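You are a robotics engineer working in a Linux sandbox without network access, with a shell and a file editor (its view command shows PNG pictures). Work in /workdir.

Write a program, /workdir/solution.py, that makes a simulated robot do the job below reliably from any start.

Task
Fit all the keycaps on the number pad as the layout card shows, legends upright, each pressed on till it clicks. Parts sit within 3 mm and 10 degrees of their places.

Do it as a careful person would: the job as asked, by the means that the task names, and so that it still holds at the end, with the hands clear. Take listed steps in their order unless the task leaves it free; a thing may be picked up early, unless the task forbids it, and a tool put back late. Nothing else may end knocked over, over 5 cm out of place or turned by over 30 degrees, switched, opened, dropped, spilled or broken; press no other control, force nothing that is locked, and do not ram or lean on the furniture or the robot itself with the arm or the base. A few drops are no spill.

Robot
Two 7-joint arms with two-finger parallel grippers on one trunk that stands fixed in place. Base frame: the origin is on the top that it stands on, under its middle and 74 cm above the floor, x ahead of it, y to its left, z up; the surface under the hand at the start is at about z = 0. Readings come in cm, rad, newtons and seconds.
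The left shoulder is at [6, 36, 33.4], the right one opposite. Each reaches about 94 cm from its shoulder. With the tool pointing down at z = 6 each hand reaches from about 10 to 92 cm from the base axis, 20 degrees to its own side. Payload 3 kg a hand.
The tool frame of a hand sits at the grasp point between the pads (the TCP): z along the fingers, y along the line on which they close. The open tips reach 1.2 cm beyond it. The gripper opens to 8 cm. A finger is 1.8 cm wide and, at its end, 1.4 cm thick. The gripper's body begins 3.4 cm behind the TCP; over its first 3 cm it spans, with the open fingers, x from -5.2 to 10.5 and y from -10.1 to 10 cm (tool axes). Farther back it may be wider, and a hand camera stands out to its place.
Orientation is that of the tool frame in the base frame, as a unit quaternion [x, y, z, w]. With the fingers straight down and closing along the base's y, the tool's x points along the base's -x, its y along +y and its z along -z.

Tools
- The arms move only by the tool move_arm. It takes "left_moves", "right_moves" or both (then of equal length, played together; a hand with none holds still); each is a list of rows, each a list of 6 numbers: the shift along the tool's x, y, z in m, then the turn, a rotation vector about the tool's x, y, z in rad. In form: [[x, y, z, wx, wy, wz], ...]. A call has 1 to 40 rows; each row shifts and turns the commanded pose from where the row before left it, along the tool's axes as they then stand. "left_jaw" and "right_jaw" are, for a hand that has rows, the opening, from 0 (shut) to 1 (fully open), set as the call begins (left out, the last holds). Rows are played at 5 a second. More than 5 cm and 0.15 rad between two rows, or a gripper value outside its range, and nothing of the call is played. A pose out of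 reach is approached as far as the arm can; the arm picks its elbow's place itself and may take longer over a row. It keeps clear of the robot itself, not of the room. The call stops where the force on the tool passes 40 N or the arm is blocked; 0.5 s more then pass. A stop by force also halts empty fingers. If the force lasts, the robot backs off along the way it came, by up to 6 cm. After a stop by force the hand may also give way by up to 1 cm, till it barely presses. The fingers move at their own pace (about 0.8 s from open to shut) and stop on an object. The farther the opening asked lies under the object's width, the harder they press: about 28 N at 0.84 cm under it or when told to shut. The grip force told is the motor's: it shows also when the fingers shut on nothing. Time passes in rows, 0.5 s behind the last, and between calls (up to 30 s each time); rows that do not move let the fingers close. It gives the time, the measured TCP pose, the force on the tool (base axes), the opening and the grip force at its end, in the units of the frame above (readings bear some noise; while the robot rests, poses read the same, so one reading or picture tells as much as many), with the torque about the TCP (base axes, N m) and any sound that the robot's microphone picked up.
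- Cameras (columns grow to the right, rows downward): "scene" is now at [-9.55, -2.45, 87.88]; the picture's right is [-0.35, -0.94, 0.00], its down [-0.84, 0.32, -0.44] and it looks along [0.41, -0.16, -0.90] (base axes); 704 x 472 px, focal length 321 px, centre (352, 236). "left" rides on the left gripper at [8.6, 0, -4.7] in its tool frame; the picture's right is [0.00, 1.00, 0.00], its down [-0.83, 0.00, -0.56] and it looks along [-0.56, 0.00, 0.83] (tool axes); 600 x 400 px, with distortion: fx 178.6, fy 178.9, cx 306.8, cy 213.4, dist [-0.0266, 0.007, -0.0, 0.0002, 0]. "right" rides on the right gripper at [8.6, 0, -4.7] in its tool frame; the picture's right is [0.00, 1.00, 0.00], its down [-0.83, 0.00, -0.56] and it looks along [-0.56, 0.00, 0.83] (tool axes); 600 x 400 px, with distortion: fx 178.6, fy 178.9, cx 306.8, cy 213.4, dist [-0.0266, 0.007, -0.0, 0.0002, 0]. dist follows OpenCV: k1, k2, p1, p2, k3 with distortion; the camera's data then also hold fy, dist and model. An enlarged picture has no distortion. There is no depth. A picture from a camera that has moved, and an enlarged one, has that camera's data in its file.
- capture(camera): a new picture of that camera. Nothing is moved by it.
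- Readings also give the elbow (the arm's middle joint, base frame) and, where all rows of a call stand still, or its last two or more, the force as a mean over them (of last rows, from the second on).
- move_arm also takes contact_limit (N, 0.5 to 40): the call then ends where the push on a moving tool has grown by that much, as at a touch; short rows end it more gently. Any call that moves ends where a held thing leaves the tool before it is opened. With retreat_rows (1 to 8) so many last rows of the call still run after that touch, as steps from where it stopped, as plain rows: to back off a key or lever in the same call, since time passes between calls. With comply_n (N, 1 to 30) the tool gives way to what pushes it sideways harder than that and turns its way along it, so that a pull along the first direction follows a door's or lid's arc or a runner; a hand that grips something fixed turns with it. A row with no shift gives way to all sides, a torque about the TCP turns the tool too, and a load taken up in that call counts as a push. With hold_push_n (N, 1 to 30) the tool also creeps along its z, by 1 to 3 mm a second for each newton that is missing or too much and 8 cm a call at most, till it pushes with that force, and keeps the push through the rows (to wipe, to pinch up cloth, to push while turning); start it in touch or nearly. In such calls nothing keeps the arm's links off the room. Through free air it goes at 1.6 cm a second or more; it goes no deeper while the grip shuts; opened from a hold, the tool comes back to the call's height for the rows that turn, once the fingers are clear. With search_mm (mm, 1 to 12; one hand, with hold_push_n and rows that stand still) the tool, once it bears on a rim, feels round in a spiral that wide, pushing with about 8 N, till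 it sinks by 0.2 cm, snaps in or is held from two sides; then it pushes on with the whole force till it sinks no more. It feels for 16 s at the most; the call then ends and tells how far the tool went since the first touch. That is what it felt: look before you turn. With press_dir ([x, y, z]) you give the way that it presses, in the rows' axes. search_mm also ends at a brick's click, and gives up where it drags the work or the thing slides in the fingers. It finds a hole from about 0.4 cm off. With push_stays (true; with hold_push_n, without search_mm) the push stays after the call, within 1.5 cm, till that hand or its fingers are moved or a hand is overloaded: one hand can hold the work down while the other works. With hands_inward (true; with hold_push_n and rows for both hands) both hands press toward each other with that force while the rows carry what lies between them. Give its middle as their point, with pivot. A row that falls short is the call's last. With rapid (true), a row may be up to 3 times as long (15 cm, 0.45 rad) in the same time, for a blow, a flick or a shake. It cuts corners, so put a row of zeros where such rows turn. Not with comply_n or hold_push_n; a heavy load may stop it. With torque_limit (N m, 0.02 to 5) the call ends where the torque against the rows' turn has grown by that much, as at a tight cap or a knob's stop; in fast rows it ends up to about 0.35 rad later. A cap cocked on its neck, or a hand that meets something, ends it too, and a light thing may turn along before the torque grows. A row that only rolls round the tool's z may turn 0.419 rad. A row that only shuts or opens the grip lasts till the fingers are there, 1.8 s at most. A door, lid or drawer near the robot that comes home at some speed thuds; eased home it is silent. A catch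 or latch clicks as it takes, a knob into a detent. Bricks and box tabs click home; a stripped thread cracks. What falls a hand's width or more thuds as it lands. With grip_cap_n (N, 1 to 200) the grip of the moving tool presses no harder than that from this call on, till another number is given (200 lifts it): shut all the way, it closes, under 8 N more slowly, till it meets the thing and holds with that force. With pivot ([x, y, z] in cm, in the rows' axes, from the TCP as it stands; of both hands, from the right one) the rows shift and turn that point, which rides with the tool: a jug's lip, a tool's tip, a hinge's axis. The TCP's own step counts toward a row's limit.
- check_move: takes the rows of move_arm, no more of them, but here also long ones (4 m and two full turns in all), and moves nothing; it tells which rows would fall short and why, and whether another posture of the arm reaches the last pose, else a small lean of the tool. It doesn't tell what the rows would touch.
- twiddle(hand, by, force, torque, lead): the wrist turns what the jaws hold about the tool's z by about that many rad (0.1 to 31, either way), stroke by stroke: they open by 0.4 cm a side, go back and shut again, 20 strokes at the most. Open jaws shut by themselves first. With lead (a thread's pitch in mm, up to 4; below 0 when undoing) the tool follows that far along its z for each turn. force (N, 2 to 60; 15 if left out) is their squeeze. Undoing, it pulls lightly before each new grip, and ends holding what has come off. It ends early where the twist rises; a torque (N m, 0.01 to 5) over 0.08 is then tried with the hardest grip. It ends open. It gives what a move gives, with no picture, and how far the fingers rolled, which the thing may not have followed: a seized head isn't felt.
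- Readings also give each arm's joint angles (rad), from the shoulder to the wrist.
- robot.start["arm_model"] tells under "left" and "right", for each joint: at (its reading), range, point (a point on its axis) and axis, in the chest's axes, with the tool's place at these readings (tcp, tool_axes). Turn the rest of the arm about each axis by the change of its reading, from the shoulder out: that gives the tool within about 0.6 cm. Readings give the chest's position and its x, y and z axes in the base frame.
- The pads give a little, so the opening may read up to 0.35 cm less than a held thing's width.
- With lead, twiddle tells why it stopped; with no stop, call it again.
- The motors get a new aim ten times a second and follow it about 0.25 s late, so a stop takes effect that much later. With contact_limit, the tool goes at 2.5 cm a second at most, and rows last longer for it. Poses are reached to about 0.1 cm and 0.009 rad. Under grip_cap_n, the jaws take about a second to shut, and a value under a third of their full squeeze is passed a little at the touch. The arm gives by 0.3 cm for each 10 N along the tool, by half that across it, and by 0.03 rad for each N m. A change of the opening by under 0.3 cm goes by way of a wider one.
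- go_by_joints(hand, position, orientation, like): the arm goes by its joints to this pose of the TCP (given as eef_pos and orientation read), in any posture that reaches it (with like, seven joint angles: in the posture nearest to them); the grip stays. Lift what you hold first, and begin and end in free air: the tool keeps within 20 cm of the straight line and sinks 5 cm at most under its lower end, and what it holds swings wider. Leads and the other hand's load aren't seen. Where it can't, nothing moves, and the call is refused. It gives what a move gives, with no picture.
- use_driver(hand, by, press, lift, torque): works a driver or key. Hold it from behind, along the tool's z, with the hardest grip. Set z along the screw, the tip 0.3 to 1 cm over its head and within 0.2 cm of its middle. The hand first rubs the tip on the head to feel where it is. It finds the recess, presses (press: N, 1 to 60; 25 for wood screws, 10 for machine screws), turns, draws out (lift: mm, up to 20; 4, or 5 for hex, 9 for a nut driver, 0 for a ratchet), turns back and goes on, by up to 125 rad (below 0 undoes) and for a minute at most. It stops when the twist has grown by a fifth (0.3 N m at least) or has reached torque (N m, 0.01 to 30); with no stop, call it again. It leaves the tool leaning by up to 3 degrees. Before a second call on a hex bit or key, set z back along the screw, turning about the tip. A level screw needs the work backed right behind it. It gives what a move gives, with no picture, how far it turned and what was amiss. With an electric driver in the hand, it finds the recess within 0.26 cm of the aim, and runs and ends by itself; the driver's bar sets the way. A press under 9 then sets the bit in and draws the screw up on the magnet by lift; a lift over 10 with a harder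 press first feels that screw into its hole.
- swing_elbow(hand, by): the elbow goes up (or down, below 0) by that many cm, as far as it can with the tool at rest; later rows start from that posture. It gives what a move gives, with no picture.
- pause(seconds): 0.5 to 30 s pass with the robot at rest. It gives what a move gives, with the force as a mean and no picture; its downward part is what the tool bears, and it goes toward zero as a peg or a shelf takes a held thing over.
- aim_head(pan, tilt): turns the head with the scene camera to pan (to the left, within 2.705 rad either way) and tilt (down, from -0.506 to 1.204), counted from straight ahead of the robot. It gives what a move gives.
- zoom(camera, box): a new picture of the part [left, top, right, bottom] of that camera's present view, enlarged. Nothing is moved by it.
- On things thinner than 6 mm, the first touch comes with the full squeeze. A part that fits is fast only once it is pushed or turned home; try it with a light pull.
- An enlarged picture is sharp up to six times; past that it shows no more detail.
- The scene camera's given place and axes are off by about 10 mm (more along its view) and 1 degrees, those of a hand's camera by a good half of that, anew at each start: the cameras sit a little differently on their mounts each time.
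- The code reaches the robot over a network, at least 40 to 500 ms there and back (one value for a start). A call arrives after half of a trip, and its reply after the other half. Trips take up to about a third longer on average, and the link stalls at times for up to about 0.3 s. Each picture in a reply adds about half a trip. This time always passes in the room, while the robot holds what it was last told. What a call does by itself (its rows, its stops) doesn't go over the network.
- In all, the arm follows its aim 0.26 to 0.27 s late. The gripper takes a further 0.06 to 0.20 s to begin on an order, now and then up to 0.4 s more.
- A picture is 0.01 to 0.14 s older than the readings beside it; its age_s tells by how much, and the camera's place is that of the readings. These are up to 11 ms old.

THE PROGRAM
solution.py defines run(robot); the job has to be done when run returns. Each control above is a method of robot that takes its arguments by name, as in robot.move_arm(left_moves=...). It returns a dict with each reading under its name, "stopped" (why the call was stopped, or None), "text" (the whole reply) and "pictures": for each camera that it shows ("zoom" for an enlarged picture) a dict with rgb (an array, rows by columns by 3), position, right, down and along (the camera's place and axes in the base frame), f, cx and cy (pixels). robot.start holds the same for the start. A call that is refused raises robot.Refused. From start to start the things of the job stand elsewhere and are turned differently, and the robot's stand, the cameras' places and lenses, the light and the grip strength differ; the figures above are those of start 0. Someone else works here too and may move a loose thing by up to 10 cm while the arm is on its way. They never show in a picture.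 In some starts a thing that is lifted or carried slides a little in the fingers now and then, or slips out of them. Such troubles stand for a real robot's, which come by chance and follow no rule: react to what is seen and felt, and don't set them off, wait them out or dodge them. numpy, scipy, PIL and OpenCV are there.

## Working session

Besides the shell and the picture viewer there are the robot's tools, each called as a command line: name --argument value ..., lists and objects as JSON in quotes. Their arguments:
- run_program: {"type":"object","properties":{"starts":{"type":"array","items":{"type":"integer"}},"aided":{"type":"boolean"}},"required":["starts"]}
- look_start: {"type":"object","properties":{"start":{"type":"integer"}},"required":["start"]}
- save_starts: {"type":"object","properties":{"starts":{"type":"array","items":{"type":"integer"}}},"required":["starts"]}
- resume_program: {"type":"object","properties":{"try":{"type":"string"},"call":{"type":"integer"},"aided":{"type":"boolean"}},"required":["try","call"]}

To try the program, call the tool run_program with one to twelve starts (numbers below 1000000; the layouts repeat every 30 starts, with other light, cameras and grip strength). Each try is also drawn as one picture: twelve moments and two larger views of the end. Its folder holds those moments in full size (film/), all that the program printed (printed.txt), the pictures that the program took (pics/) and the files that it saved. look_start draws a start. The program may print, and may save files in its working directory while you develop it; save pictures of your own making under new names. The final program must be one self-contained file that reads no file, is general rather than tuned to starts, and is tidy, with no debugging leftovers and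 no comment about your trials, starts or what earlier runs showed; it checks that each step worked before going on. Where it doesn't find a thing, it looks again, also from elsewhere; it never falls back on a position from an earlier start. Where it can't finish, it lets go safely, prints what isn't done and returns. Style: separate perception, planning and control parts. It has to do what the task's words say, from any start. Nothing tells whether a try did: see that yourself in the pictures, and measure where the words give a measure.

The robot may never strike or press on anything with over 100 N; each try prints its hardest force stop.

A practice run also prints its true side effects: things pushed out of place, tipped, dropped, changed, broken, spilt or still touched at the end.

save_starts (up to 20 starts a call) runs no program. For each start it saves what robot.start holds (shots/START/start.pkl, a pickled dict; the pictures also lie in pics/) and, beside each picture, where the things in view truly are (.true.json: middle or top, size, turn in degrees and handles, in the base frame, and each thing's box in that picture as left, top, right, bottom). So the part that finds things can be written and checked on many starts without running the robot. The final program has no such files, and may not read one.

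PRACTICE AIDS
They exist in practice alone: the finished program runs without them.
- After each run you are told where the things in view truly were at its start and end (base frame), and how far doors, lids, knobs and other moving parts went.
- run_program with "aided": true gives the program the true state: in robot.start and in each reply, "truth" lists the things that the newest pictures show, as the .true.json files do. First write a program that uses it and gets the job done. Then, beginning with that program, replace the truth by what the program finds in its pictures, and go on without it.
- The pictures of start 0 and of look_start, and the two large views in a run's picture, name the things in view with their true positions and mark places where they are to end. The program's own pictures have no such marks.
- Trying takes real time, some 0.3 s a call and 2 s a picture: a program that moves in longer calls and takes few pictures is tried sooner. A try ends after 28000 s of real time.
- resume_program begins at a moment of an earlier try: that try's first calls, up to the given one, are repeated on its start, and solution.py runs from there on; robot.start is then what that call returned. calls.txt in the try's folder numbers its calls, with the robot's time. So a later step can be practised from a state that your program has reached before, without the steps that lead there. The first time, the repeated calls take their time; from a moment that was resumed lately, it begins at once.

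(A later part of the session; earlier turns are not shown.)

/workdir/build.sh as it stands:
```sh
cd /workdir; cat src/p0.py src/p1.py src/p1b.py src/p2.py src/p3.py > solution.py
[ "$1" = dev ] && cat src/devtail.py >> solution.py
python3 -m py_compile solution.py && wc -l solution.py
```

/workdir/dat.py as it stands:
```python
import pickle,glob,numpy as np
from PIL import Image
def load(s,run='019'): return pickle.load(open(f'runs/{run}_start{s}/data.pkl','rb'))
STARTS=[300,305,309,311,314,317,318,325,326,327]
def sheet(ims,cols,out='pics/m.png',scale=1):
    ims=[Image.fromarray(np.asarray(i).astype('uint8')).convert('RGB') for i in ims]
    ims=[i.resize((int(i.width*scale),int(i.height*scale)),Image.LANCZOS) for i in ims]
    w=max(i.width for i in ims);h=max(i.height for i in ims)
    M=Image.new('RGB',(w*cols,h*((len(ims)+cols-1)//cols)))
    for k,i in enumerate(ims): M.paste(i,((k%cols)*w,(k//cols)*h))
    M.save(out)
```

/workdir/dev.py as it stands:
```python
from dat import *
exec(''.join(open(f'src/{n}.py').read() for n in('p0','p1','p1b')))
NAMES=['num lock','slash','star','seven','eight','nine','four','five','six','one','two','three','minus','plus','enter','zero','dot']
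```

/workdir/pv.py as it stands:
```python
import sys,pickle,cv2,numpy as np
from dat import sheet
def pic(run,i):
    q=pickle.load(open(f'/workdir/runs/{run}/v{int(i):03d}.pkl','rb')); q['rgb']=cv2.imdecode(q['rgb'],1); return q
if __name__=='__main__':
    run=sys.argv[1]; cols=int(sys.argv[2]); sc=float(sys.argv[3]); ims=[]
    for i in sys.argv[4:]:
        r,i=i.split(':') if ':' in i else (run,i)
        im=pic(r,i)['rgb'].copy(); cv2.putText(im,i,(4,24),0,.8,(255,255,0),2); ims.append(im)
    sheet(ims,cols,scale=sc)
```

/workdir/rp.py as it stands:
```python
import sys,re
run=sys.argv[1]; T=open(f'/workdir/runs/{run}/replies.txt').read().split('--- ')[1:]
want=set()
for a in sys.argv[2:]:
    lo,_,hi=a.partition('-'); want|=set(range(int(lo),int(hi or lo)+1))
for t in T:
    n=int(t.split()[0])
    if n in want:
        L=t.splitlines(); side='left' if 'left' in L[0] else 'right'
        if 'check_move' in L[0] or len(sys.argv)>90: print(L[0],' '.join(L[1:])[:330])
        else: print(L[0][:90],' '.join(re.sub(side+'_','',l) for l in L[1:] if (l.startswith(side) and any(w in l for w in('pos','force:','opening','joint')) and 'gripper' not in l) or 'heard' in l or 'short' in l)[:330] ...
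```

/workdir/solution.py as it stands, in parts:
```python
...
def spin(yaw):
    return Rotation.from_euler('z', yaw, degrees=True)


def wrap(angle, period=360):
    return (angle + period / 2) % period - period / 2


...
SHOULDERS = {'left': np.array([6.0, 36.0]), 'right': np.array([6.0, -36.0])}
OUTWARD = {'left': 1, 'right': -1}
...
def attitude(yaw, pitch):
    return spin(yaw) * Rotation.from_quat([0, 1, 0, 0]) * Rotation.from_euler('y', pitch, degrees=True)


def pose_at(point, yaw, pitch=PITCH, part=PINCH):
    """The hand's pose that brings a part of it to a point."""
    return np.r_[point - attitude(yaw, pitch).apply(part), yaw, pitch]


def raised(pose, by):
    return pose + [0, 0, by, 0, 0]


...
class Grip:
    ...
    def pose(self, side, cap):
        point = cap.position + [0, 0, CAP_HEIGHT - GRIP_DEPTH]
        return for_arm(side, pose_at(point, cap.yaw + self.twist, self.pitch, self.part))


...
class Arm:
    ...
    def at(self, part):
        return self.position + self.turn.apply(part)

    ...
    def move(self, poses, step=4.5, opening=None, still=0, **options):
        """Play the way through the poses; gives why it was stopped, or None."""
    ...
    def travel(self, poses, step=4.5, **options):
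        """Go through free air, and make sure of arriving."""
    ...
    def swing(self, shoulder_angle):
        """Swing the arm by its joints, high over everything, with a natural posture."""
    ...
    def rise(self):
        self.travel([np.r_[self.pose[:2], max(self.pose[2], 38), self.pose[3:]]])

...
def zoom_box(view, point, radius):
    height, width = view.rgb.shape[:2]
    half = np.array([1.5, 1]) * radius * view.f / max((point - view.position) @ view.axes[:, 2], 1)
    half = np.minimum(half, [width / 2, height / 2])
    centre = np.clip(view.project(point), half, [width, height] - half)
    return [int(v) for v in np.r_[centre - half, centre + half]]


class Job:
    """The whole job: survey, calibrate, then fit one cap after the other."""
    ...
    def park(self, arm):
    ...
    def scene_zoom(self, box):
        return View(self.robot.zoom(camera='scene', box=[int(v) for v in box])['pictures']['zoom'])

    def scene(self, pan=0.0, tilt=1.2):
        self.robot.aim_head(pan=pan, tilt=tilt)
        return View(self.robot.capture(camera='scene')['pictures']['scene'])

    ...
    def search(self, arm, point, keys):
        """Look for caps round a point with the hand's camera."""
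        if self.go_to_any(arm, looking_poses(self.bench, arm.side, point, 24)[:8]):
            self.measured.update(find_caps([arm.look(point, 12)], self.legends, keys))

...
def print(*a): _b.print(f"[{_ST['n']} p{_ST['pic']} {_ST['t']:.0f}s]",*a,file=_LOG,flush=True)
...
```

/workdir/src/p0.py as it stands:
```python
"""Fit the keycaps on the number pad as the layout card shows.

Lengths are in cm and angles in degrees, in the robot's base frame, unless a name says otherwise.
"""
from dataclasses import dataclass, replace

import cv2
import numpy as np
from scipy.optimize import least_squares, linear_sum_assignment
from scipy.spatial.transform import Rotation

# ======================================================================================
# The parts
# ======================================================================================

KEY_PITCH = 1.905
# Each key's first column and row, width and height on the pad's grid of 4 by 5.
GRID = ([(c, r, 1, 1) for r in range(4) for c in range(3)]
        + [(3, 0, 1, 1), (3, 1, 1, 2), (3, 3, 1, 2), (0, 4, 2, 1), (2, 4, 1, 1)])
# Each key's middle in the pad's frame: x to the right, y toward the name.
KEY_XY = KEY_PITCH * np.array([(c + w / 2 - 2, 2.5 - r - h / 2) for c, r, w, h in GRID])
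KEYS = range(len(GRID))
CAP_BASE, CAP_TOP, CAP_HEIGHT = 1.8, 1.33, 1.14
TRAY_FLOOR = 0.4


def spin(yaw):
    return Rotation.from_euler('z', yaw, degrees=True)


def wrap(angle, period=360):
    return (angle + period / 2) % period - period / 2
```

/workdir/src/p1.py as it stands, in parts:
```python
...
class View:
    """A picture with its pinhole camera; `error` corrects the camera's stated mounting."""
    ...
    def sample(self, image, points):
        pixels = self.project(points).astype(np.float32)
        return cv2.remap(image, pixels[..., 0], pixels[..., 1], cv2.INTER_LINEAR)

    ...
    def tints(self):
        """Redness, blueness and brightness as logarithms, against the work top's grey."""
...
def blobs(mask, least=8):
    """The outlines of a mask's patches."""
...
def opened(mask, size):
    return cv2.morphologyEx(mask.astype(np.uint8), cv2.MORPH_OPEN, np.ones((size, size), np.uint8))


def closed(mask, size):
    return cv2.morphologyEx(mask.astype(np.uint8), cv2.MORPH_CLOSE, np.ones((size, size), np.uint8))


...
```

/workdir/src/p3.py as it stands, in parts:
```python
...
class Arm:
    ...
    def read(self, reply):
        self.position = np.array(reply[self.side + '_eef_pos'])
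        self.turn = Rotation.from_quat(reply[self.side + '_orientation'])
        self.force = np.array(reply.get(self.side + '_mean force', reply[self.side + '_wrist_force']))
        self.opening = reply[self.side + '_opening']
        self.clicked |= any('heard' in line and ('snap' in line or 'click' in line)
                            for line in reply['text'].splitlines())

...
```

```bash
cd /workdir; cut -d']' -f2- runs/022_start0/log.txt; python3 pv.py 022_start0 4 0.4 1 2 3 4 022_start3:1 022_start3:2 022_start3:3 022_start3:4 022_start7:1 022_start7:2 022_start7:3 022_start7:4 022_start16:1 022_start16:2 022_start16:3 022_start16:4
```

```text
 parked 90 58 [-1.497, 0.061, -0.077, 1.817, 0.005, 1.264, -0.005]
 -95 11.2  5.3? 2.4? 2.3? 2.6? 2.8? |  6.1? 3.3? 3.3? 3.6? 3.7? |  6.9? 4.5? 4.3? 4.5? 5.6? |  8.1? 6.6? 6.8o 6.5o 0.8?
 -95 13  3.4? 0.5? 1.1? 0.8? 0.9? |  4.0? 1.5? 1.4? 1.7? 1.8? |  5.0? 2.5? 2.5? 2.5? 3.8? |  6.2? 4.9? 4.9o 4.6o 6.7?
 -95 16  3.5? 4.7? 1.7?  -    -   |  1.0? 3.4? 0.9?  -    -   |  1.9?  -    -    -   0.9? |  3.2? 1.6? 1.6o 1.8o 3.9?
 -50 11.2  2.9? 2.9? 2.7? 3.0? 3.0? |  3.4? 4.0? 3.6? 3.8? 3.8? |  4.6? 5.2? 4.9? 4.9? 5.7? |  3.1o 4.0o 3.4o 8.5o 0.5?
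 -50 13  1.1? 1.1? 0.8? 1.2? 1.2? |  1.7? 2.1? 1.7? 1.9? 1.8? |  2.7? 3.1? 2.9? 2.9? 4.1? |  0.8o 1.8o 0.7o 6.1o 7.0?
 -50 16   -    -    -    -    -   |   -    -    -    -    -   |   -    -    -    -   1.0? |  5.4o 5.7o 4.9o 2.3o 4.1?
 -5 11.2  2.9? 2.8? 3.0? 2.9o 1.1o |  3.8o 3.7? 3.4? 3.5? 8.3o |  8.0o 8.3o 8.3o 8.0o 7.9o | 12.7o11.5o 9.9o 7.1o 4.1o
 -5 13  1.0? 0.9? 1.0? 0.8? 7.3o |  1.9o 1.9? 1.5? 1.6? 5.2o |  6.1o 6.1o 6.2o 6.0o 6.0o | 11.5o10.6o 8.8o 6.1o 2.5o
 -5 16   -    -    -    -   4.1o |   -    -    -    -   1.0o |  2.7o 2.7o 2.8o 2.5o 2.6o |  8.6o 8.2o 6.5o 3.1o 6.9o
 parked 130 58 [-2.028, 0.061, -0.246, 1.819, 0.014, 1.267, -0.007]
 -95 11.2  5.3? 2.4? 2.3? 2.6? 2.8? |  6.1? 3.3? 3.3? 3.6? 3.7? |  6.9? 4.5? 4.3? 4.5? 5.6? |  8.1? 7.2o 1.4o 3.1o 3.2o
 -95 13  3.4? 0.5? 0.5? 0.8? 0.9? |  4.0? 1.5? 1.4? 1.7? 1.8? |  5.0? 2.5? 2.5? 2.5? 3.8? |  6.2? 5.4o 7.7o 8.2o 7.7o
 -95 16  3.2? 4.7? 1.7?  -    -   |  1.0? 3.1? 1.1?  -    -   |  1.9?  -    -    -   0.9? |  3.2? 2.0o 4.5o 5.2o 4.5o
 -50 11.2  2.9? 2.9? 2.7? 3.0? 3.0? |  3.4? 4.0? 3.6? 3.8? 3.8? |  4.6? 5.2? 4.9? 4.9? 5.7? |  7.7? 7.2o 7.1o 7.0? 0.5?
 -50 13  1.1? 1.1? 0.8? 1.2? 1.2? |  1.7? 2.1? 1.7? 1.9? 1.8? |  2.7? 3.1? 2.9? 2.9? 4.1? |  5.9? 5.2? 5.2? 5.1? 7.0?
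 -50 16   -    -    -    -    -   |   -    -    -    -    -   |   -    -    -    -   1.0? |  2.8? 2.0o 2.0? 2.0? 4.1?
 -5 11.2  2.9? 2.8? 2.5? 2.9? 3.0? |  3.8? 3.7? 3.4? 5.1o 4.0? |  5.8o 5.8o 5.8o 5.6o 5.6o |  7.7o 6.4o 4.8o 2.1o 8.1?
 -5 13  1.0? 0.9? 0.6o 0.6? 1.0? |  1.9? 1.9? 1.5? 3.0o 1.9? |  3.7o 3.8o 3.8o 3.5o 3.6o |  5.8o 5.2o 3.5o 8.2o 6.4?
 -5 16   -    -    -    -    -   |   -    -    -    -    -   |   -    -    -    -   3.1? |  7.1o 8.3o 7.8o 5.0o 3.6?
 parked 160 58 [-2.681, 0.054, -0.115, 1.826, 0.01, 1.257, -0.007]
 -95 11.2  5.3? 2.4? 2.3? 2.6? 2.8? |  6.1? 3.4o 3.3? 3.6? 3.7? |  7.4o 7.5o 7.5o 7.5o 7.5o |  2.1o 4.9o 7.3o 9.2o10.3o
 -95 13  3.4? 0.5? 0.5? 0.8? 0.9? |  4.0? 1.5o 1.4? 1.7? 1.8? |  5.4o 5.6o 5.7o 5.6o 5.6o |  8.3o 3.7o 6.2o 8.3o 9.2o
 -95 16  3.2? 4.7? 1.7?  -    -   |  1.0? 3.1? 1.1?  -    -   |  2.3o 2.4o 2.5o 2.4o 2.4o |  5.3o 8.1o 3.3o 5.6o 5.3o
 -50 11.2  2.9? 2.9? 2.7? 3.0? 3.0o |  3.4? 4.0? 3.6? 3.8? 3.8? |  4.6? 5.2? 4.9? 4.9? 5.7? |  1.0o 7.1o 0.5o 1.0o 0.5o
 -50 13  1.1? 1.1? 0.8? 1.2? 1.2? |  1.7? 2.1? 1.7? 1.9? 1.8? |  2.7? 3.1? 2.9? 2.9? 4.1? |  7.0o 6.5o 6.7o 7.4o 7.0o
 -50 16   -    -    -    -    -   |   -    -    -    -    -   |   -    -    -    -   1.0? |  3.6o 2.9o 3.4o 4.3o 4.1o
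 -5 11.2  3.1o 2.8o 2.4o 2.5? 3.6o |  5.0o 4.6o 4.6o 4.7o 5.2o |  5.2? 5.0? 5.2? 5.1? 5.0? |  1.1o 8.3o 1.2o 6.7? 8.1?
 -5 13  1.8o 0.9o 0.6? 0.6? 1.6o |  3.1o 3.1o 2.5o 2.7o 2.1? |  3.1? 3.1? 2.9? 2.9? 4.6o |  6.2o 6.2o 6.2o 4.9o 6.4?
 -5 16   -    -    -    -    -   |   -    -    -    -    -   |   -    -    -    -   1.9o |  4.2o 3.1o 3.0o 1.8o 3.6?
 real 277
```

View /workdir/pics/m.png

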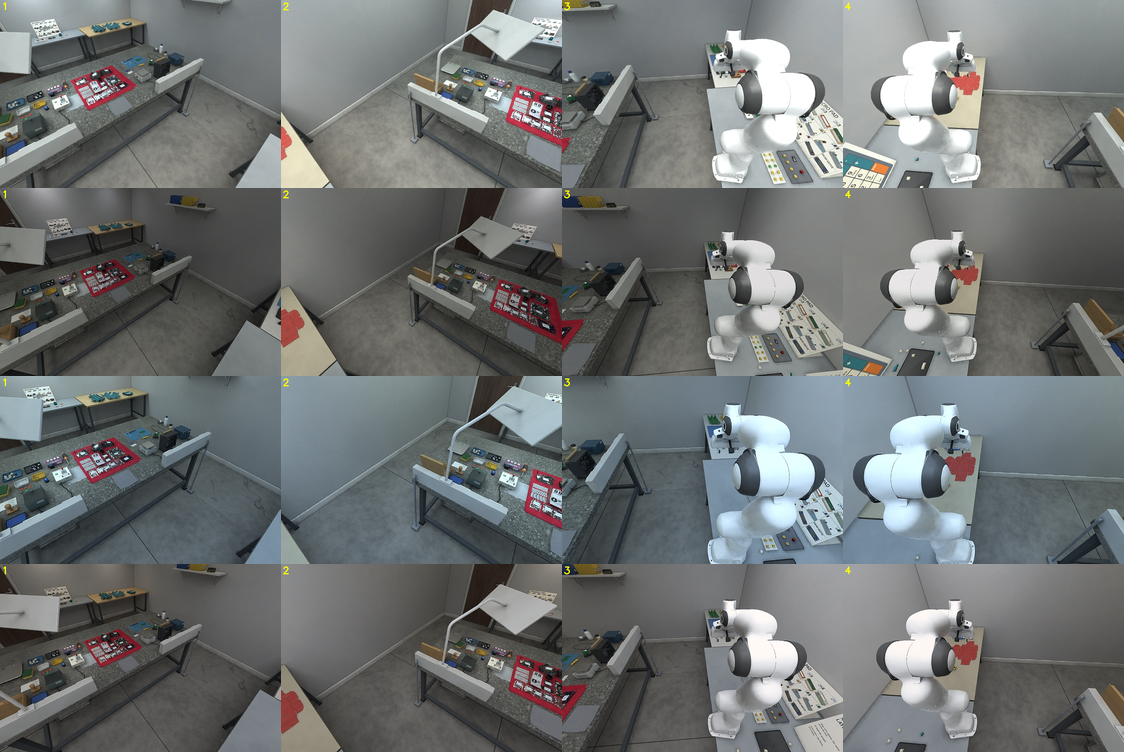

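```bash
cd /workdir; grep "fall short" runs/022_start0/replies.txt | sed 's/.*(row [0-9]*: //; s/[0-9.]\+/N/g' | sort | uniq -c | sort -rn | head -12; grep "fall short" runs/022_start0/replies.txt | sed -n '1,5p;41,44p' | cut -c1-250; python3 - <<'E'
import sys; sys.path.insert(0,'/workdir')
from pv import *
from PIL import Image
a=pic('022_start0',3)['rgb'][330:472,300:520]; b=pic('022_start3',4)['rgb'][330:472,230:450]
sheet([a,b],2,scale=2.2)
E
```

```text
    129 the arm would meet the robot's body; short by N cm and N rad; no clear posture reaches the last pose from here)
    105 the arm would meet the other arm; short by N cm and N rad; no clear posture reaches the last pose from here)
     93 the arm would meet the robot's body; short by N cm and N rad; no clear posture reaches the last pose from here; it does with the tool turned by [N, N, N] rad about the base axes)
     40 the arm would meet the other arm; short by N cm and N rad; no clear posture reaches the last pose from here; it does with the tool turned by [N, N, N] rad about the base axes)
     16 the arm would meet the other arm; short by N cm and N rad; no clear posture reaches the last pose from here; it does with the tool turned by [N, N, -N] rad about the base axes)
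     13 the arm would meet the robot's body; short by N cm and N rad; no clear posture reaches the last pose from here; it does with the tool turned by [N, N, -N] rad about the base axes)
     13 the arm would meet the robot's body; short by N cm and N rad; no clear posture reaches the last pose from here; it does with the tool turned by [N, -N, N] rad about the base axes)
     12 the arm would meet the robot's body; short by N cm and N rad; another posture of the arm reaches the last pose)
      6 the arm would meet the robot's body; short by N cm and N rad; no clear posture reaches the last pose from here; it does with the tool turned by [N, -N, -N] rad about the base axes)
      6 the arm would meet the other arm; short by N cm and N rad; another posture of the arm reaches the last pose)
      5 the arm would meet the other arm; short by N cm and N rad; no clear posture reaches the last pose from here; it does with the tool turned by [N, -N, N] rad about the base axes)
      4 the arm would meet the robot's body; short by N cm and N rad; no clear posture reaches the last pose from here; it does with the tool turned by [-N, N, N] rad about the base axes)
right hand would fall short: row 4, 5 (row 4: the arm would meet the robot's body; short by 5.3 cm and 0.0 rad; no clear posture reaches the last pose from here)
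right hand would fall short: row 4, 5 (row 4: the arm would meet the robot's body; short by 2.4 cm and 0.0 rad; no clear posture reaches the last pose from here)
right hand would fall short: row 3, 4 (row 3: the arm would meet the robot's body; short by 2.3 cm and 0.0 rad; no clear posture reaches the last pose from here; it does with the tool turned by [0.401, 0.314, 0.122] rad about the base axes)
right hand would fall short: row 3, 4 (row 3: the arm would meet the robot's body; short by 2.6 cm and 0.0 rad; no clear posture reaches the last pose from here; it does with the tool turned by [0.506, 0.14, 0.0] rad about the base axes)
right hand would fall short: row 3, 4 (row 3: the arm would meet the robot's body; short by 2.8 cm and 0.0 rad; no clear posture reaches the last pose from here)
right hand would fall short: row 3, 4, 5 (row 3: the arm would meet the robot's body; short by 3.5 cm and 0.0 rad; no clear posture reaches the last pose from here; it does with the tool turned by [0.175, 0.175, 0.087] rad about the base axes)
right hand would fall short: row 3, 4, 5 (row 3: the arm would meet the robot's body; short by 4.7 cm and 0.0 rad; another posture of the arm reaches the last pose)
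right hand would fall short: row 2, 3, 4 (row 2: the arm would meet the robot's body; short by 1.7 cm and 0.0 rad; another posture of the arm reaches the last pose)
right hand would fall short: row 4, 5 (row 4: the arm would meet the robot's body; short by 1.0 cm and 0.0 rad; no clear posture reaches the last pose from here; it does with the tool turned by [0.175, 0.175, 0.052] rad about the base axes)
```

View /workdir/pics/m.png

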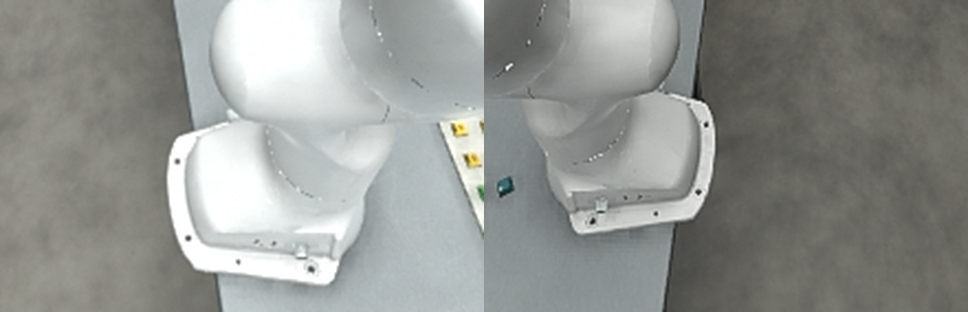

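```bash
cd /workdir; cat > src/x2.py <<'E'
import re
def _run(robot):
    job=Job(robot); L,R=job.arms['left'],job.arms['right']
    for a in (L,R): a.rise()
    for a in sorted((L,R),key=lambda a:-a.position[1]*OUTWARD[a.side]): job.park(a)
    def sw(arm,ang,r,like):
        b=ang*OUTWARD[arm.side]; pose=np.r_[SHOULDERS[arm.side]+spin(b).apply([r,0,0])[:2],40,b,0]
        rep=robot.go_by_joints(hand=arm.side,position=pose[:3].tolist(),orientation=attitude(*pose[3:]).as_quat().tolist(),like=[-np.radians(ang)]+like)
        print('parked',ang,r,rep[arm.side+'_joint angles'])
    if abs(robot.start['left_eef_pos'][0]-56.81)<0.05:
        sw(L,130,58,[.06,0,1.8,0,1.26,0])
        R.swing(0); R.swing(0.9)
        R.travel([np.array([28,10,20,120,0.])])
        for b in (-95,-50,-5):
            for d in (11.2,12.5,14,16):
                out=[]
                for pitch in (25,35,45,55):
                    o=''
                    for off in (-50,-25,0,25,50):
                        p=np.r_[SHOULDERS['left']+spin(b).apply([d,0,0])[:2],0.7]; yaw=wrap(b+off-110)+110
                        take=pose_at(p,yaw,pitch,np.array([0,0,1.2])); pre=take+np.r_[spin(b).apply([8,0,5]),0,0]
                        rows=[x for x,_,_ in R.rows([np.r_[28,12,12,yaw,pitch],pre,take],25,50)]
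                        t=robot.check_move(right_moves=rows)['text']
                        m=re.search(r'short by ([\d.]+) cm',t)
                        o+=(f"{float(m.group(1)):4.1f}"+('o' if 'other arm' in t else 'b' if 'body' in t else '?')+('*' if 'another' in t else ' ')) if m else '  -   '
                    out.append(o)
                print(b,d,'|'.join(out))
        return
    sw(R,130,58,[.06,0,1.8,0,1.26,0]); sw(L,130,58,[.06,0,1.8,0,1.26,0]); wide=job.scene()
    L.swing(-1.57); L.swing(0); L.swing(0.9)
    for yaw,pitch in ((-180,35),(-180,45),(-180,55),(-180,65),(-180,75),(0,-20),(0,-28),(0,-36)):
        tip=np.array([0,0,1.2])
        L.travel([np.r_[18,-14,16,L.pose[3:]],np.r_[18,-14,16,yaw,pitch],pose_at(np.array([18,-14,5.5]),yaw,pitch,tip)],opening=2.2)
        s=L.move([raised(L.pose,-5.5)],0.15,contact_limit=3)
        print(pitch,'tips centre z',L.at(tip).round(2),'low corner',min(L.at([x,0,1.2])[2] for x in(-.9,.9)).round(2),L.force,s and s[:40])
        if pitch in(55,-28): job.scene_zoom(zoom_box(wide,np.array([16,-14,5.]),14))
        L.move([raised(L.pose,4)],1)
E
sh build.sh dev; cat src/x2.py >> solution.py
```

```text
1290 solution.py
```

run_program --starts '[0,7]'

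```text
start 0: the program ran to its end; ended at 43 s after 252 calls; force stops 0; side effects: none; picture: runs/023_start0/film.png
truly, at the start (base frame, cm): number pad middle [18.2, -5.4, 1.1], turned 97.0 degrees; num lock keycap middle [34.9, -8.4, 0.6], turned 173.0 degrees; slash keycap middle [41.2, -10.5, 0.6], turned 34.0 degrees; star keycap middle [33.6, -38.4, 0.6], turned -164.0 degrees; minus keycap middle [8.9, -18.8, 0.6], turned -54.0 degrees; seven keycap middle [33.7, -27.3, 1.0], turned -173.0 degrees; eight keycap middle [6.2, -6.5, 0.6], turned -139.0 degrees; nine keycap middle [24.9, 5.9, 1.0], turned -77.0 degrees; plus keycap middle [30.0, -17.0, 1.0], turned 32.0 degrees; four keycap middle [42.6, -17.9, 0.6], turned -168.0 degrees; five keycap middle [28.9, -7.1, 0.6], turned -94.0 degrees; six keycap middle [19.4, 3.5, 0.6], turned 23.0 degrees; one keycap middle [7.8, 6.3, 0.6], turned 149.0 degrees; two keycap middle [11.6, 5.6, 0.6], turned -12.0 degrees; three keycap middle [36.8, 11.3, 1.0], turned 23.0 degrees; enter keycap middle [50.7, 13.8, 0.6], turned -107.0 degrees
truly, at the end (base frame, cm): number pad middle [18.2, -5.4, 1.1], turned 97.0 degrees; num lock keycap middle [34.9, -8.4, 0.6], turned 173.0 degrees; slash keycap middle [41.2, -10.5, 0.6], turned 34.0 degrees; star keycap middle [33.6, -38.4, 0.6], turned -164.0 degrees; minus keycap middle [8.9, -18.8, 0.6], turned -54.0 degrees; seven keycap middle [33.7, -27.3, 1.0], turned -173.0 degrees; eight keycap middle [6.2, -6.5, 0.6], turned -139.0 degrees; nine keycap middle [24.9, 5.9, 1.0], turned -77.0 degrees; plus keycap middle [30.0, -17.0, 1.0], turned 32.0 degrees; four keycap middle [42.6, -17.9, 0.6], turned -168.0 degrees; five keycap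 middle [28.9, -7.1, 0.6], turned -94.0 degrees; six keycap middle [19.4, 3.5, 0.6], turned 23.0 degrees; one keycap middle [7.8, 6.3, 0.6], turned 149.0 degrees; two keycap middle [11.6, 5.6, 0.6], turned -12.0 degrees; three keycap middle [36.8, 11.3, 1.0], turned 23.0 degrees; enter keycap middle [50.7, 13.8, 0.6], turned -107.0 degrees

start 7: the program ran to its end; ended at 62 s after 25 calls; force stops 0; side effects: none; picture: runs/023_start7/film.png
truly, at the start (base frame, cm): number pad middle [23.0, 2.9, 1.1], turned -95.0 degrees; num lock keycap middle [6.1, 11.6, 0.6], turned 6.0 degrees; slash keycap middle [35.7, 3.9, 0.6], turned -154.0 degrees; star keycap middle [25.7, -26.5, 0.6], turned -153.0 degrees; minus keycap middle [33.6, -0.4, 0.6], turned 158.0 degrees; seven keycap middle [34.6, -18.4, 1.0], turned -173.0 degrees; eight keycap middle [31.2, -6.8, 1.0], turned -141.0 degrees; nine keycap middle [36.5, 25.8, 1.0], turned 97.0 degrees; plus keycap middle [41.5, -17.6, 0.6], turned -177.0 degrees; four keycap middle [7.1, -9.0, 0.6], turned 9.0 degrees; five keycap middle [40.1, -0.5, 0.6], turned 80.0 degrees; six keycap middle [21.9, 34.2, 0.6], turned 43.0 degrees; one keycap middle [41.5, 22.9, 0.6], turned 83.0 degrees; two keycap middle [22.7, -32.1, 0.6], turned 161.0 degrees; three keycap middle [10.6, 3.2, 0.6], turned 159.0 degrees; enter keycap middle [44.7, 9.7, 0.6], turned 165.0 degrees
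truly, at the end (base frame, cm): number pad middle [23.0, 2.9, 1.1], turned -95.0 degrees; num lock keycap middle [6.1, 11.6, 0.6], turned 6.0 degrees; slash keycap middle [35.7, 3.9, 0.6], turned -154.0 degrees; star keycap middle [25.7, -26.5, 0.6], turned -153.0 degrees; minus keycap middle [33.6, -0.4, 0.6], turned 158.0 degrees; seven keycap middle [34.6, -18.4, 1.0], turned -173.0 degrees; eight keycap middle [31.2, -6.8, 1.0], turned -141.0 degrees; nine keycap middle [36.5, 25.8, 1.0], turned 97.0 degrees; plus keycap middle [41.5, -17.6, 0.6], turned -177.0 degrees; five keycap middle [40.1, -0.5, 0.6], turned 80.0 degrees; six keycap middle [21.9, 34.2, 0.6], turned 43.0 degrees; one keycap middle [41.5, 22.9, 0.6], turned 83.0 degrees; two keycap middle [22.7, -32.1, 0.6], turned 161.0 degrees; enter keycap middle [44.7, 9.7, 0.6], turned 165.0 degrees; zero keycap middle [24.5, -13.4, 1.0], turned -87.0 degrees; cap tray middle [29.8, -13.5, 0.5], turned -90.0 degrees
Traceback (most recent call last):
  File "solution.py", line 1288, in run
    try: _run(_Proxy(robot))
         ~~~~^^^^^^^^^^^^^^^
  File "solution.py", line 1323, in _run
    L.travel([np.r_[18,-14,16,L.pose[3:]],np.r_[18,-14,16,yaw,pitch],pose_at(np.array([18,-14,5.5]),yaw,pitch,tip)],opening=2.2)
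    ~~~~~~~~^^^^^^^^^^^^^^^^^^^^^^^^^^^^^^^^^^^^^^^^^^^^^^^^^^^^^^^^^^^^^^^^^^^^^^^^^^^^^^^^^^^^^^^^^^^^^^^^^^^^^^^^^^^^^^^^^^^^
  File "solution.py", line 826, in travel
    raise Setback(f'the {self.side} arm fell short')
<run_path>.Setback: the left arm fell short
```

```bash
cd /workdir; cut -d']' -f2- runs/023_start0/log.txt; head -12 runs/023_start7/log.txt | cut -c1-200; python3 rp.py 023_start7 21-25 | cut -c1-330;  python3 pv.py 023_start7 1 1 1
```

```text
 parked 130 58 [-2.073, 0.065, -0.201, 1.815, 0.016, 1.267, -0.01]
 -95 11.2  3.1b  6.2b  6.4b  6.0b  4.6b | 2.7b  4.5b  4.0b  4.2b  4.1b |12.0b  7.8b  0.8b  2.3b  4.0b | 3.5b  9.4b  7.5?   -    3.9b 
 -95 12.5  2.6b  4.9b  5.0b  4.7b  3.0b | 4.7b  5.0b  2.4b  2.6b  1.6b |12.4b  7.7b  1.1b  0.6b  1.0b | 3.6b  9.4b* 8.7?  1.4b*  -   
 -95 14  1.7b  1.3b  3.3b  3.0b  1.0b | 7.9b  5.4b  0.7b  0.9b   -   |12.9b  7.7b* 2.8b* 1.5b*  -   | 3.9b  9.0b  8.8?  3.6b* 0.4b*
 -95 16  2.8b  2.6b  0.9b  1.8b  0.3b*| 9.3b  5.7b* 3.0b* 2.4b* 2.3b*| 0.8b  7.6b  6.0b  3.3b* 2.6b*| 4.2b* 8.5b 10.1?  5.2b* 2.7b*
 -50 11.2  4.2b  6.2b  6.5b  6.3b  4.2b | 3.8b  4.2b  4.3b  4.2b  3.7b | 3.8b  2.3b  2.1b  2.3b  3.8b | 5.7?   -     -     -    3.7b 
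 -50 12.5  2.7b  4.8b  5.2b  4.8b  2.5b | 1.4b  2.7b  2.7b  2.7b  1.6b | 0.6b  0.7b  0.6b  0.7b  0.6b | 7.2?   -     -     -     -   
 -50 14  0.8b  3.0b  3.5b  3.1b  0.7b |  -    1.0b  1.0b  0.8b   -   |  -     -     -     -     -   | 4.7?   -     -     -     -   
 -50 16   -    0.8b  1.1b  0.9b   -   |  -     -     -     -     -   |  -     -     -     -     -   | 5.9?   -     -     -     -   
 -5 11.2  4.4b  5.8b  6.2b  5.9o  1.2? | 3.6b  3.7b  3.8b  1.2?  5.2? | 3.6b  1.9b  1.6b  4.4?  9.4? | 3.5b   -     -    7.7? 13.3? 
 -5 12.5  2.8b  4.3b  4.9b  4.5b  1.3? | 1.5b  2.1b  2.4b  1.7?  5.5? | 0.6b   -     -    5.0?  9.6? |  -     -     -    8.1? 13.5? 
 -5 14  1.0b  2.4b  3.1b  2.7b  1.8? |  -    0.4b  0.6b  2.2?  5.8? |  -     -     -    5.4?  9.8? |  -     -     -    8.5? 13.7? 
 -5 16   -     -    0.7b  0.4b  2.3? |  -     -     -    2.9?  6.4? |  -     -     -    6.1? 10.3? |  -     -    1.2?* 9.2? 14.0? 
 real 140
[9 p0 18s] parked 130 58 [-2.046, 0.061, -0.232, 1.82, 0.017, 1.262, -0.01]
[10 p0 20s] parked 130 58 [-2.063, 0.059, -0.213, 1.819, 0.014, 1.264, -0.01]
[17 p1 43s]    STOP stopped in row 36 (left hand): the force on the tool changed by as much as was asked; the commanded pose now lies on the row's line, as far along as t
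[17 p1 43s] 35 tips centre z [ 18.08 -13.88   0.53] low corner 0.01 [-0.1  0.3  1. ] stopped in row 36 (left hand): the force
[21 p1 56s]    STOP stopped in row 34 (left hand): the force on the tool changed by as much as was asked; the commanded pose now lies on the row's line, as far along as t
[21 p1 56s] 45 tips centre z [ 18.12 -14.07   0.67] low corner 0.04 [-1.  -0.1  0.4] stopped in row 34 (left hand): the force
[25 p1 62s] Traceback (most recent call last):
  File "solution.py", line 1288, in run
    try: _run(_Proxy(robot))
         ~~~~^^^^^^^^^^^^^^^
  File "solution.py", line 1323, in _run
    L.travel([np.r_[18,-14,16,L.pose[3:]],np.r_[18,-14,16,yaw,pitch],pose_at(np.array([18,-14,5.5]),yaw,pitch,tip)],opening=2.2)
21 move_arm {'left_moves': 37, 'contact_limit': 3} eef_pos: [17.27, -14.07, 1.52] wrist_force: [-1.0, -0.1, 0.4] opening: 2.23 joint angles: [1.218, 0.637, 0.318, 2.168, -1.403, 0.988, -0.461] left joints allow a turn about the tool's z of: [3.142, -2.443]
22 move_arm {'left_moves': 4} eef_pos: [17.31, -14.05, 5.52] wrist_force: [-0.3, 0.2, 0.5] opening: 2.23 joint angles: [1.194, 0.529, 0.347, 2.217, -1.342, 0.993, -0.529] left joints allow a turn about the tool's z of: [3.142, -2.618]
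23 move_arm {'left_moves': 9, 'left_jaw': 0.275} eef_pos: [17.73, -14.02, 13.36] wrist_force: [0.2, -0.3, -0.3] opening: 2.23 joint angles: [0.635, 0.637, 1.03, 2.244, -1.532, 1.504, -0.541] left hand out of reach, approached as far as the arm can: row 7 (row 7: the arm would meet the robot's body; short by 3.3 cm and 0.0 rad) l
24 move_arm {'left_moves': 3, 'left_jaw': 0.275} eef_pos: [17.72, -14.04, 13.38] wrist_force: [1.1, 0.5, 0.4] opening: 2.23 joint angles: [0.635, 0.637, 1.03, 2.244, -1.532, 1.504, -0.541] left hand out of reach, approached as far as the arm can: row 1 (row 1: the arm would meet the robot's body; short by 3.6 cm and 0.0 rad) lef
25 move_arm {'left_moves': 3, 'left_jaw': 0.275} eef_pos: [17.72, -14.04, 13.38] wrist_force: [0.3, 0.4, -0.7] opening: 2.23 joint angles: [0.635, 0.637, 1.03, 2.244, -1.532, 1.504, -0.541] left hand out of reach, approached as far as the arm can: row 1 (row 1: the arm would meet the robot's body; short by 3.6 cm and 0.0 rad) le
```

View /workdir/pics/m.png

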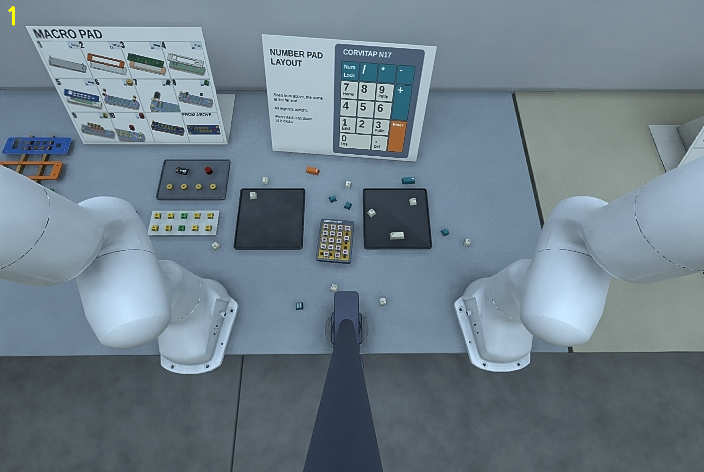

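```bash
cd /workdir; python3 - <<'E'
import re
for run in ('021_start1','021_start5'):
    T=open(f'runs/{run}/replies.txt').read().split('--- ')[1:]
    out=None
    for t in T:
        h=t.splitlines()[0]
        if 'move_arm' not in h: continue
        side='left' if 'left_moves' in h else 'right'
        o=float(re.search(side+r'_opening: ([\d.]+)',t).group(1)); tt=float(re.search(r't: ([\d.]+)',t.split('\n',1)[1]).group(1))
        g=re.search(side+r'_gripper_force: ([\d.]+)',t).group(1)
        if 'grip_cap_n' in h: out=[h.split()[0]+' g'+g]; t0=tt; last=None
        if out is not None:
            if o>2 or o<1: print(*out, 'END',o,round(tt-t0)); out=None
            elif o!=last: out.append(f'{tt-t0:.0f}s:{o}'); last=o
E
grep "True" runs/021_start5/log.txt | cut -c1-90
```

```text
94 g7.1 0s:1.39 END 2.37 9
114 g6.2 0s:1.4 13s:1.39 END 2.18 15
150 g4.6 END 0.0 0
163 g7.2 0s:1.37 12s:1.36 13s:1.35 14s:1.3 END 2.24 19
200 g6.8 0s:1.34 END 2.18 18
236 g6.5 0s:1.4 END 2.21 12
263 g7.0 0s:1.37 12s:1.36 END 2.28 15
317 g6.2 0s:1.33 END 2.16 11
348 g6.9 0s:1.4 END 2.37 12
373 g6.3 0s:1.36 END 0.0 7
390 g6.5 0s:1.37 END 2.19 16
418 g6.1 0s:1.35 2s:1.33 END 0.02 5
436 g6.2 0s:1.38 2s:1.37 END 2.25 19
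474 g6.5 0s:1.37 END 2.36 9
498 g7.0 0s:1.38 END 2.33 11
525 g6.9 0s:1.38 END 2.19 16
563 g6.7 0s:1.35 END 0.0 1
576 g6.4 0s:1.43 END 2.51 9
91 g6.8 0s:1.34 END 2.44 11
114 g6.8 0s:1.39 7s:1.35 END 2.38 15
134 g6.4 0s:1.37 END 2.37 14
170 g6.8 0s:1.32 END 0.0 14
201 g6.9 0s:1.38 8s:1.37 END 2.14 15
233 g7.0 0s:1.38 END 2.19 14
266 g6.6 0s:1.37 END 2.21 20
302 g7.2 0s:1.4 END 2.21 19
337 g7.0 0s:1.39 END 2.4 14
357 g7.9 0s:1.4 END 2.42 14
382 g7.5 0s:1.35 END 2.18 22
417 g7.2 0s:1.36 END 2.24 20
508 g7.4 0s:1.4 END 2.41 7
546 g6.2 0s:1.4 6s:1.39 END 2.21 14
583 g6.8 0s:1.39 20s:1.4 END 2.4 22
616 g5.1 0s:1.31 END 0.0 1
[190 p50 240s]   press 0.65 [33.58  5.83  3.03] [-1.64 -0.44  3.43] True
[217 p55 284s]   press 0.65 [41.27  7.34  3.02] [-1.34 -0.88  5.  ] True
[252 p60 331s]   press 0.65 [39.49  7.53  3.02] [0.   1.24 3.11] True
[290 p65 380s]   press 0.65 [39.29  5.52  3.06] [-1.21 -1.74  5.28] True
[325 p70 426s]   press 0.65 [37.37  5.67  3.09] [-0.2  0.2  1.7] True
[406 p85 534s]   press 0.65 [33.84  9.72  3.03] [-0.23 -0.77  3.27] True
[440 p90 582s]   press 0.65 [33.58  3.83  3.03] [-0.53 -1.9   4.79] True
[565 p97 678s]   press 0.65 [37.28  3.8   3.04] [-0.37  0.57  3.56] True
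```

```bash
cd /workdir; cat v12.py | head -30; python3 - <<'E'
from dev import *
d=load(300); print(type(d), list(d.keys()) if isinstance(d,dict) else len(d))
E
```

```text
from dev import *
import lay
ims=[]
for s in STARTS:
    D,T=load(s); v=View(D[0][2]); F=find_tents(v); im=v.rgb.copy()
    for f in F: cv2.line(im,tuple(f[0].astype(int)),tuple(f[1].astype(int)),(255,0,0),1)
    ims.append(im[90:240,:600]); th=lay.things(s%30); th=th if isinstance(th,dict) else {t['name']:t for t in th}
    print(s,[v.locate(f,0)[:,:2].round(1).tolist() for f in F],[(t['centre'],t['size'],t['yaw']) for n,t in {**th,**T}.items() if 'card' in n or 'leaf' in n], th.get('three keycap',{}).get('centre') if s==311 else '')
sheet(ims,3,scale=.9)
<class 'tuple'> 2
```

```bash
cd /workdir; cat > v14.py <<'E'
from dev import *
import lay
TRAY_SIDE=18.0
def find_trays(view):
    """The middle and turn of each dark square tray."""
    cell = 0.25
    xs, ys = np.arange(4, 58, cell), np.arange(-48, 48, cell)
    light = view.sample(view.tints[..., 2], np.dstack([*np.meshgrid(xs, ys, indexing='ij'), np.full((len(xs), len(ys)), 0.6)]))
    dark = opened(closed(light < -0.45, 3), 7)
    trays = []
    for outline in blobs(opened(cv2.fillPoly(dark, blobs(dark), 1), 9), 200 / cell ** 2):
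        centre, sides, angle = cv2.minAreaRect(outline[:, ::-1].astype(np.float32) * cell)
        print('   ',np.round(np.array(centre)+[4,-48],1),np.round(sides,1),round(wrap(angle,90),1))
    return light,dark
ims=[]
for s in STARTS:
    D,T=load(s); v=View(D[0][2]); print(s,[(t['centre'],t['yaw']) for n,t in T.items() if 'tray' in n])
    light,dark=find_trays(v)
    ims.append(np.clip(160+100*light,0,255)[::-1,::-1]); ims.append(dark[::-1,::-1]*255)
sheet(ims,4,scale=.7)
E
python3 v14.py
```

```text
300 []
    [30.4  9.1] [18.1 17.7] 1.1
    [ 30.2 -23.8] [18. 18.] 0.0
305 []
    [29.8 26. ] [18. 18.] 0.0
    [29.8 -7.9] [17.8 18. ] 0.0
309 []
    [31.5 19.7] [18.2 18.3] -1.1
    [ 31.2 -13.5] [18. 18.] 0.0
311 []
    [31. -8.] [18. 18.] 0.0
    [30.9 26.8] [18.  18.2] 0.0
314 []
    [28.2 27.1] [18.2 18. ] 0.0
    [28.1 -7.4] [17.8 17.8] 0.0
317 []
    [29.2 23.9] [18.  17.7] 0.0
    [27.9 -9.2] [17.5 17.8] 0.0
318 []
    [30.2 20.5] [18. 18.] 0.0
    [ 29.9 -13.6] [18.1 18.1] -1.1
325 []
    [29.9 18.8] [18.5 18.2] 0.0
    [ 29.8 -17.4] [18.2 18.4] -2.7
326 []
    [29.9 19.2] [17.5 17.8] 0.0
    [ 29.1 -15. ] [17.5 17.8] 0.0
327 []
    [ 29.7 -23.8] [18. 18.] 0.0
    [29.2 10.4] [17.8 18. ] 0.0
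```

View /workdir/pics/m.png

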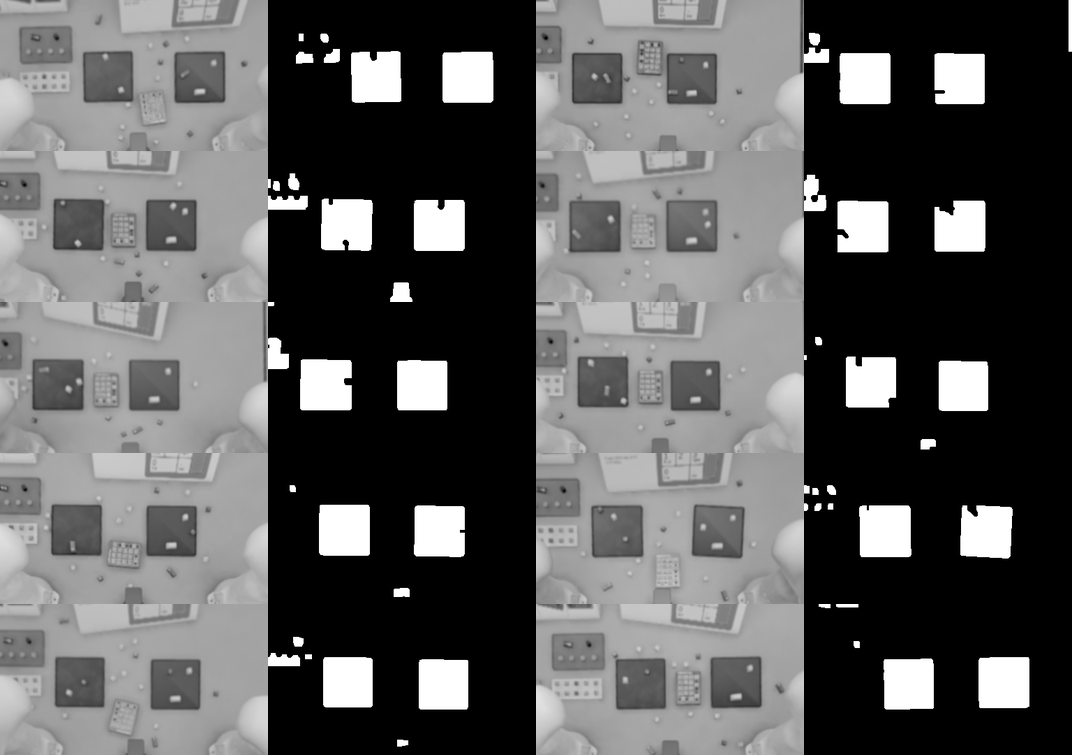

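```bash
cd /workdir; cat > src/x2.py <<'E'
import re
def _run(robot):
    job=Job(robot); L,R=job.arms['left'],job.arms['right']
    for a in (L,R): a.rise()
    for a in sorted((L,R),key=lambda a:-a.position[1]*OUTWARD[a.side]): job.park(a)
    wide=job.scene()
    R.swing(0); L.swing(0); L.swing(0.9)
    R.travel([np.r_[52,-37,30,100,0.]])
    tip=np.array([0,0,1.2])
    for yaw,pitch in ((170,50),(170,56),(170,62),(170,70),(170,80),(0,-18),(0,-26),(0,-34)):
        P=np.array([55,-39,0.])
        try: R.travel([np.r_[P[:2],16,R.pose[3:]],np.r_[P[:2],16,yaw,pitch],pose_at(P+[0,0,6],yaw,pitch,tip)],opening=2.2)
        except Setback as e: print(pitch,e); continue
        s=R.move([raised(R.pose,-6)],0.16,contact_limit=3)
        print(pitch,'tips centre z',R.at(tip).round(2),'low corner',min(R.at([x,0,1.2])[2] for x in(-.9,.9)).round(2),R.force,s and s[:40])
        if pitch in(56,-18): job.scene_zoom(zoom_box(wide,np.array([50,-39,5.]),14))
        R.move([raised(R.pose,4)],1)
    R.travel([np.r_[P[:2],16,R.pose[3:]],np.r_[P[:2],16,0,0],np.r_[32,-18,30,0,0]])
    L.travel([np.r_[30,18,37,90,0],np.r_[30,18,37,90,-30]]) if 0 else None
    for yaw,pitch in((90,0),):
        R.travel([np.r_[30,-5,40,90,0],np.r_[30,-5,45,90,0]]) if 0 else None
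    job.park(L)
    R.travel([np.r_[25,-5,40,0,0],np.r_[25,-5,40,0,-90]]) if 0 else None
E
sh build.sh dev; cat src/x2.py >> solution.py
```

```text
1290 solution.py
```

run_program --starts '[7]'

```text
start 7: the program ran to its end; ended at 104 s after 40 calls; force stops 0; side effects: none; picture: runs/024_start7/film.png
truly, at the start (base frame, cm): number pad middle [23.0, 2.9, 1.1], turned -95.0 degrees; num lock keycap middle [6.1, 11.6, 0.6], turned 6.0 degrees; slash keycap middle [35.7, 3.9, 0.6], turned -154.0 degrees; star keycap middle [25.7, -26.5, 0.6], turned -153.0 degrees; minus keycap middle [33.6, -0.4, 0.6], turned 158.0 degrees; seven keycap middle [34.6, -18.4, 1.0], turned -173.0 degrees; eight keycap middle [31.2, -6.8, 1.0], turned -141.0 degrees; nine keycap middle [36.5, 25.8, 1.0], turned 97.0 degrees; plus keycap middle [41.5, -17.6, 0.6], turned -177.0 degrees; four keycap middle [7.1, -9.0, 0.6], turned 9.0 degrees; five keycap middle [40.1, -0.5, 0.6], turned 80.0 degrees; six keycap middle [21.9, 34.2, 0.6], turned 43.0 degrees; one keycap middle [41.5, 22.9, 0.6], turned 83.0 degrees; two keycap middle [22.7, -32.1, 0.6], turned 161.0 degrees; three keycap middle [10.6, 3.2, 0.6], turned 159.0 degrees; enter keycap middle [44.7, 9.7, 0.6], turned 165.0 degrees
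truly, at the end (base frame, cm): number pad middle [23.0, 2.9, 1.1], turned -95.0 degrees; num lock keycap middle [6.1, 11.6, 0.6], turned 6.0 degrees; slash keycap middle [35.7, 3.9, 0.6], turned -154.0 degrees; star keycap middle [25.7, -26.5, 0.6], turned -153.0 degrees; minus keycap middle [33.6, -0.4, 0.6], turned 158.0 degrees; seven keycap middle [34.6, -18.4, 1.0], turned -173.0 degrees; eight keycap middle [31.2, -6.8, 1.0], turned -141.0 degrees; nine keycap middle [36.5, 25.8, 1.0], turned 97.0 degrees; plus keycap middle [41.5, -17.6, 0.6], turned -177.0 degrees; four keycap middle [7.1, -9.0, 0.6], turned 9.0 degrees; five keycap middle [40.1, -0.5, 0.6], turned 80.0 degrees; six keycap middle [21.9, 34.2, 0.6], turned 43.0 degrees; one keycap middle [41.5, 22.9, 0.6], turned 83.0 degrees; two keycap middle [22.7, -32.1, 0.6], turned 161.0 degrees; three keycap middle [10.6, 3.2, 0.6], turned 159.0 degrees; enter keycap middle [44.7, 9.7, 0.6], turned 165.0 degrees
```

```bash
cd /workdir; grep -v STOP runs/024_start7/log.txt | cut -c1-130; python3 pv.py 024_start7 2 0.8 2 3
```

```text
[16 p1 44s] 50 tips centre z [ 55.2  -39.06   0.92] low corner 0.24 [0.3 0.  0.2] None
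[20 p1 49s] 56 the right arm fell short
[23 p1 53s] 62 the right arm fell short
[26 p1 56s] 70 the right arm fell short
[29 p1 59s] 80 the right arm fell short
[31 p1 74s] -18 tips centre z [ 55.04 -38.97   0.31] low corner 0.03 [-0.7  0.4 -0.4] stopped in row 38 (right hand): the forc
[35 p2 86s] -26 tips centre z [ 55.04 -38.99   0.43] low corner 0.04 [-0.3 -0.2  1.2] stopped in row 38 (right hand): the forc
[38 p2 99s] -34 tips centre z [ 54.95 -38.97   0.52] low corner 0.02 [ 0.  -0.2  0.1] stopped in row 38 (right hand): the forc
[40 p2 104s] real 49Traceback (most recent call last):
  File "/workdir/pv.py", line 9, in <module>
    im=pic(r,i)['rgb'].copy(); cv2.putText(im,i,(4,24),0,.8,(255,255,0),2); ims.append(im)
       ~~~^^^^^
  File "/workdir/pv.py", line 4, in pic
    q=pickle.load(open(f'/workdir/runs/{run}/v{int(i):03d}.pkl','rb')); q['rgb']=cv2.imdecode(q['rgb'],1); return q
                  ~~~~^^^^^^^^^^^^^^^^^^^^^^^^^^^^^^^^^^^^^^^^^^^^^^^
FileNotFoundError: [Errno 2] No such file or directory: '/workdir/runs/024_start7/v003.pkl'
```

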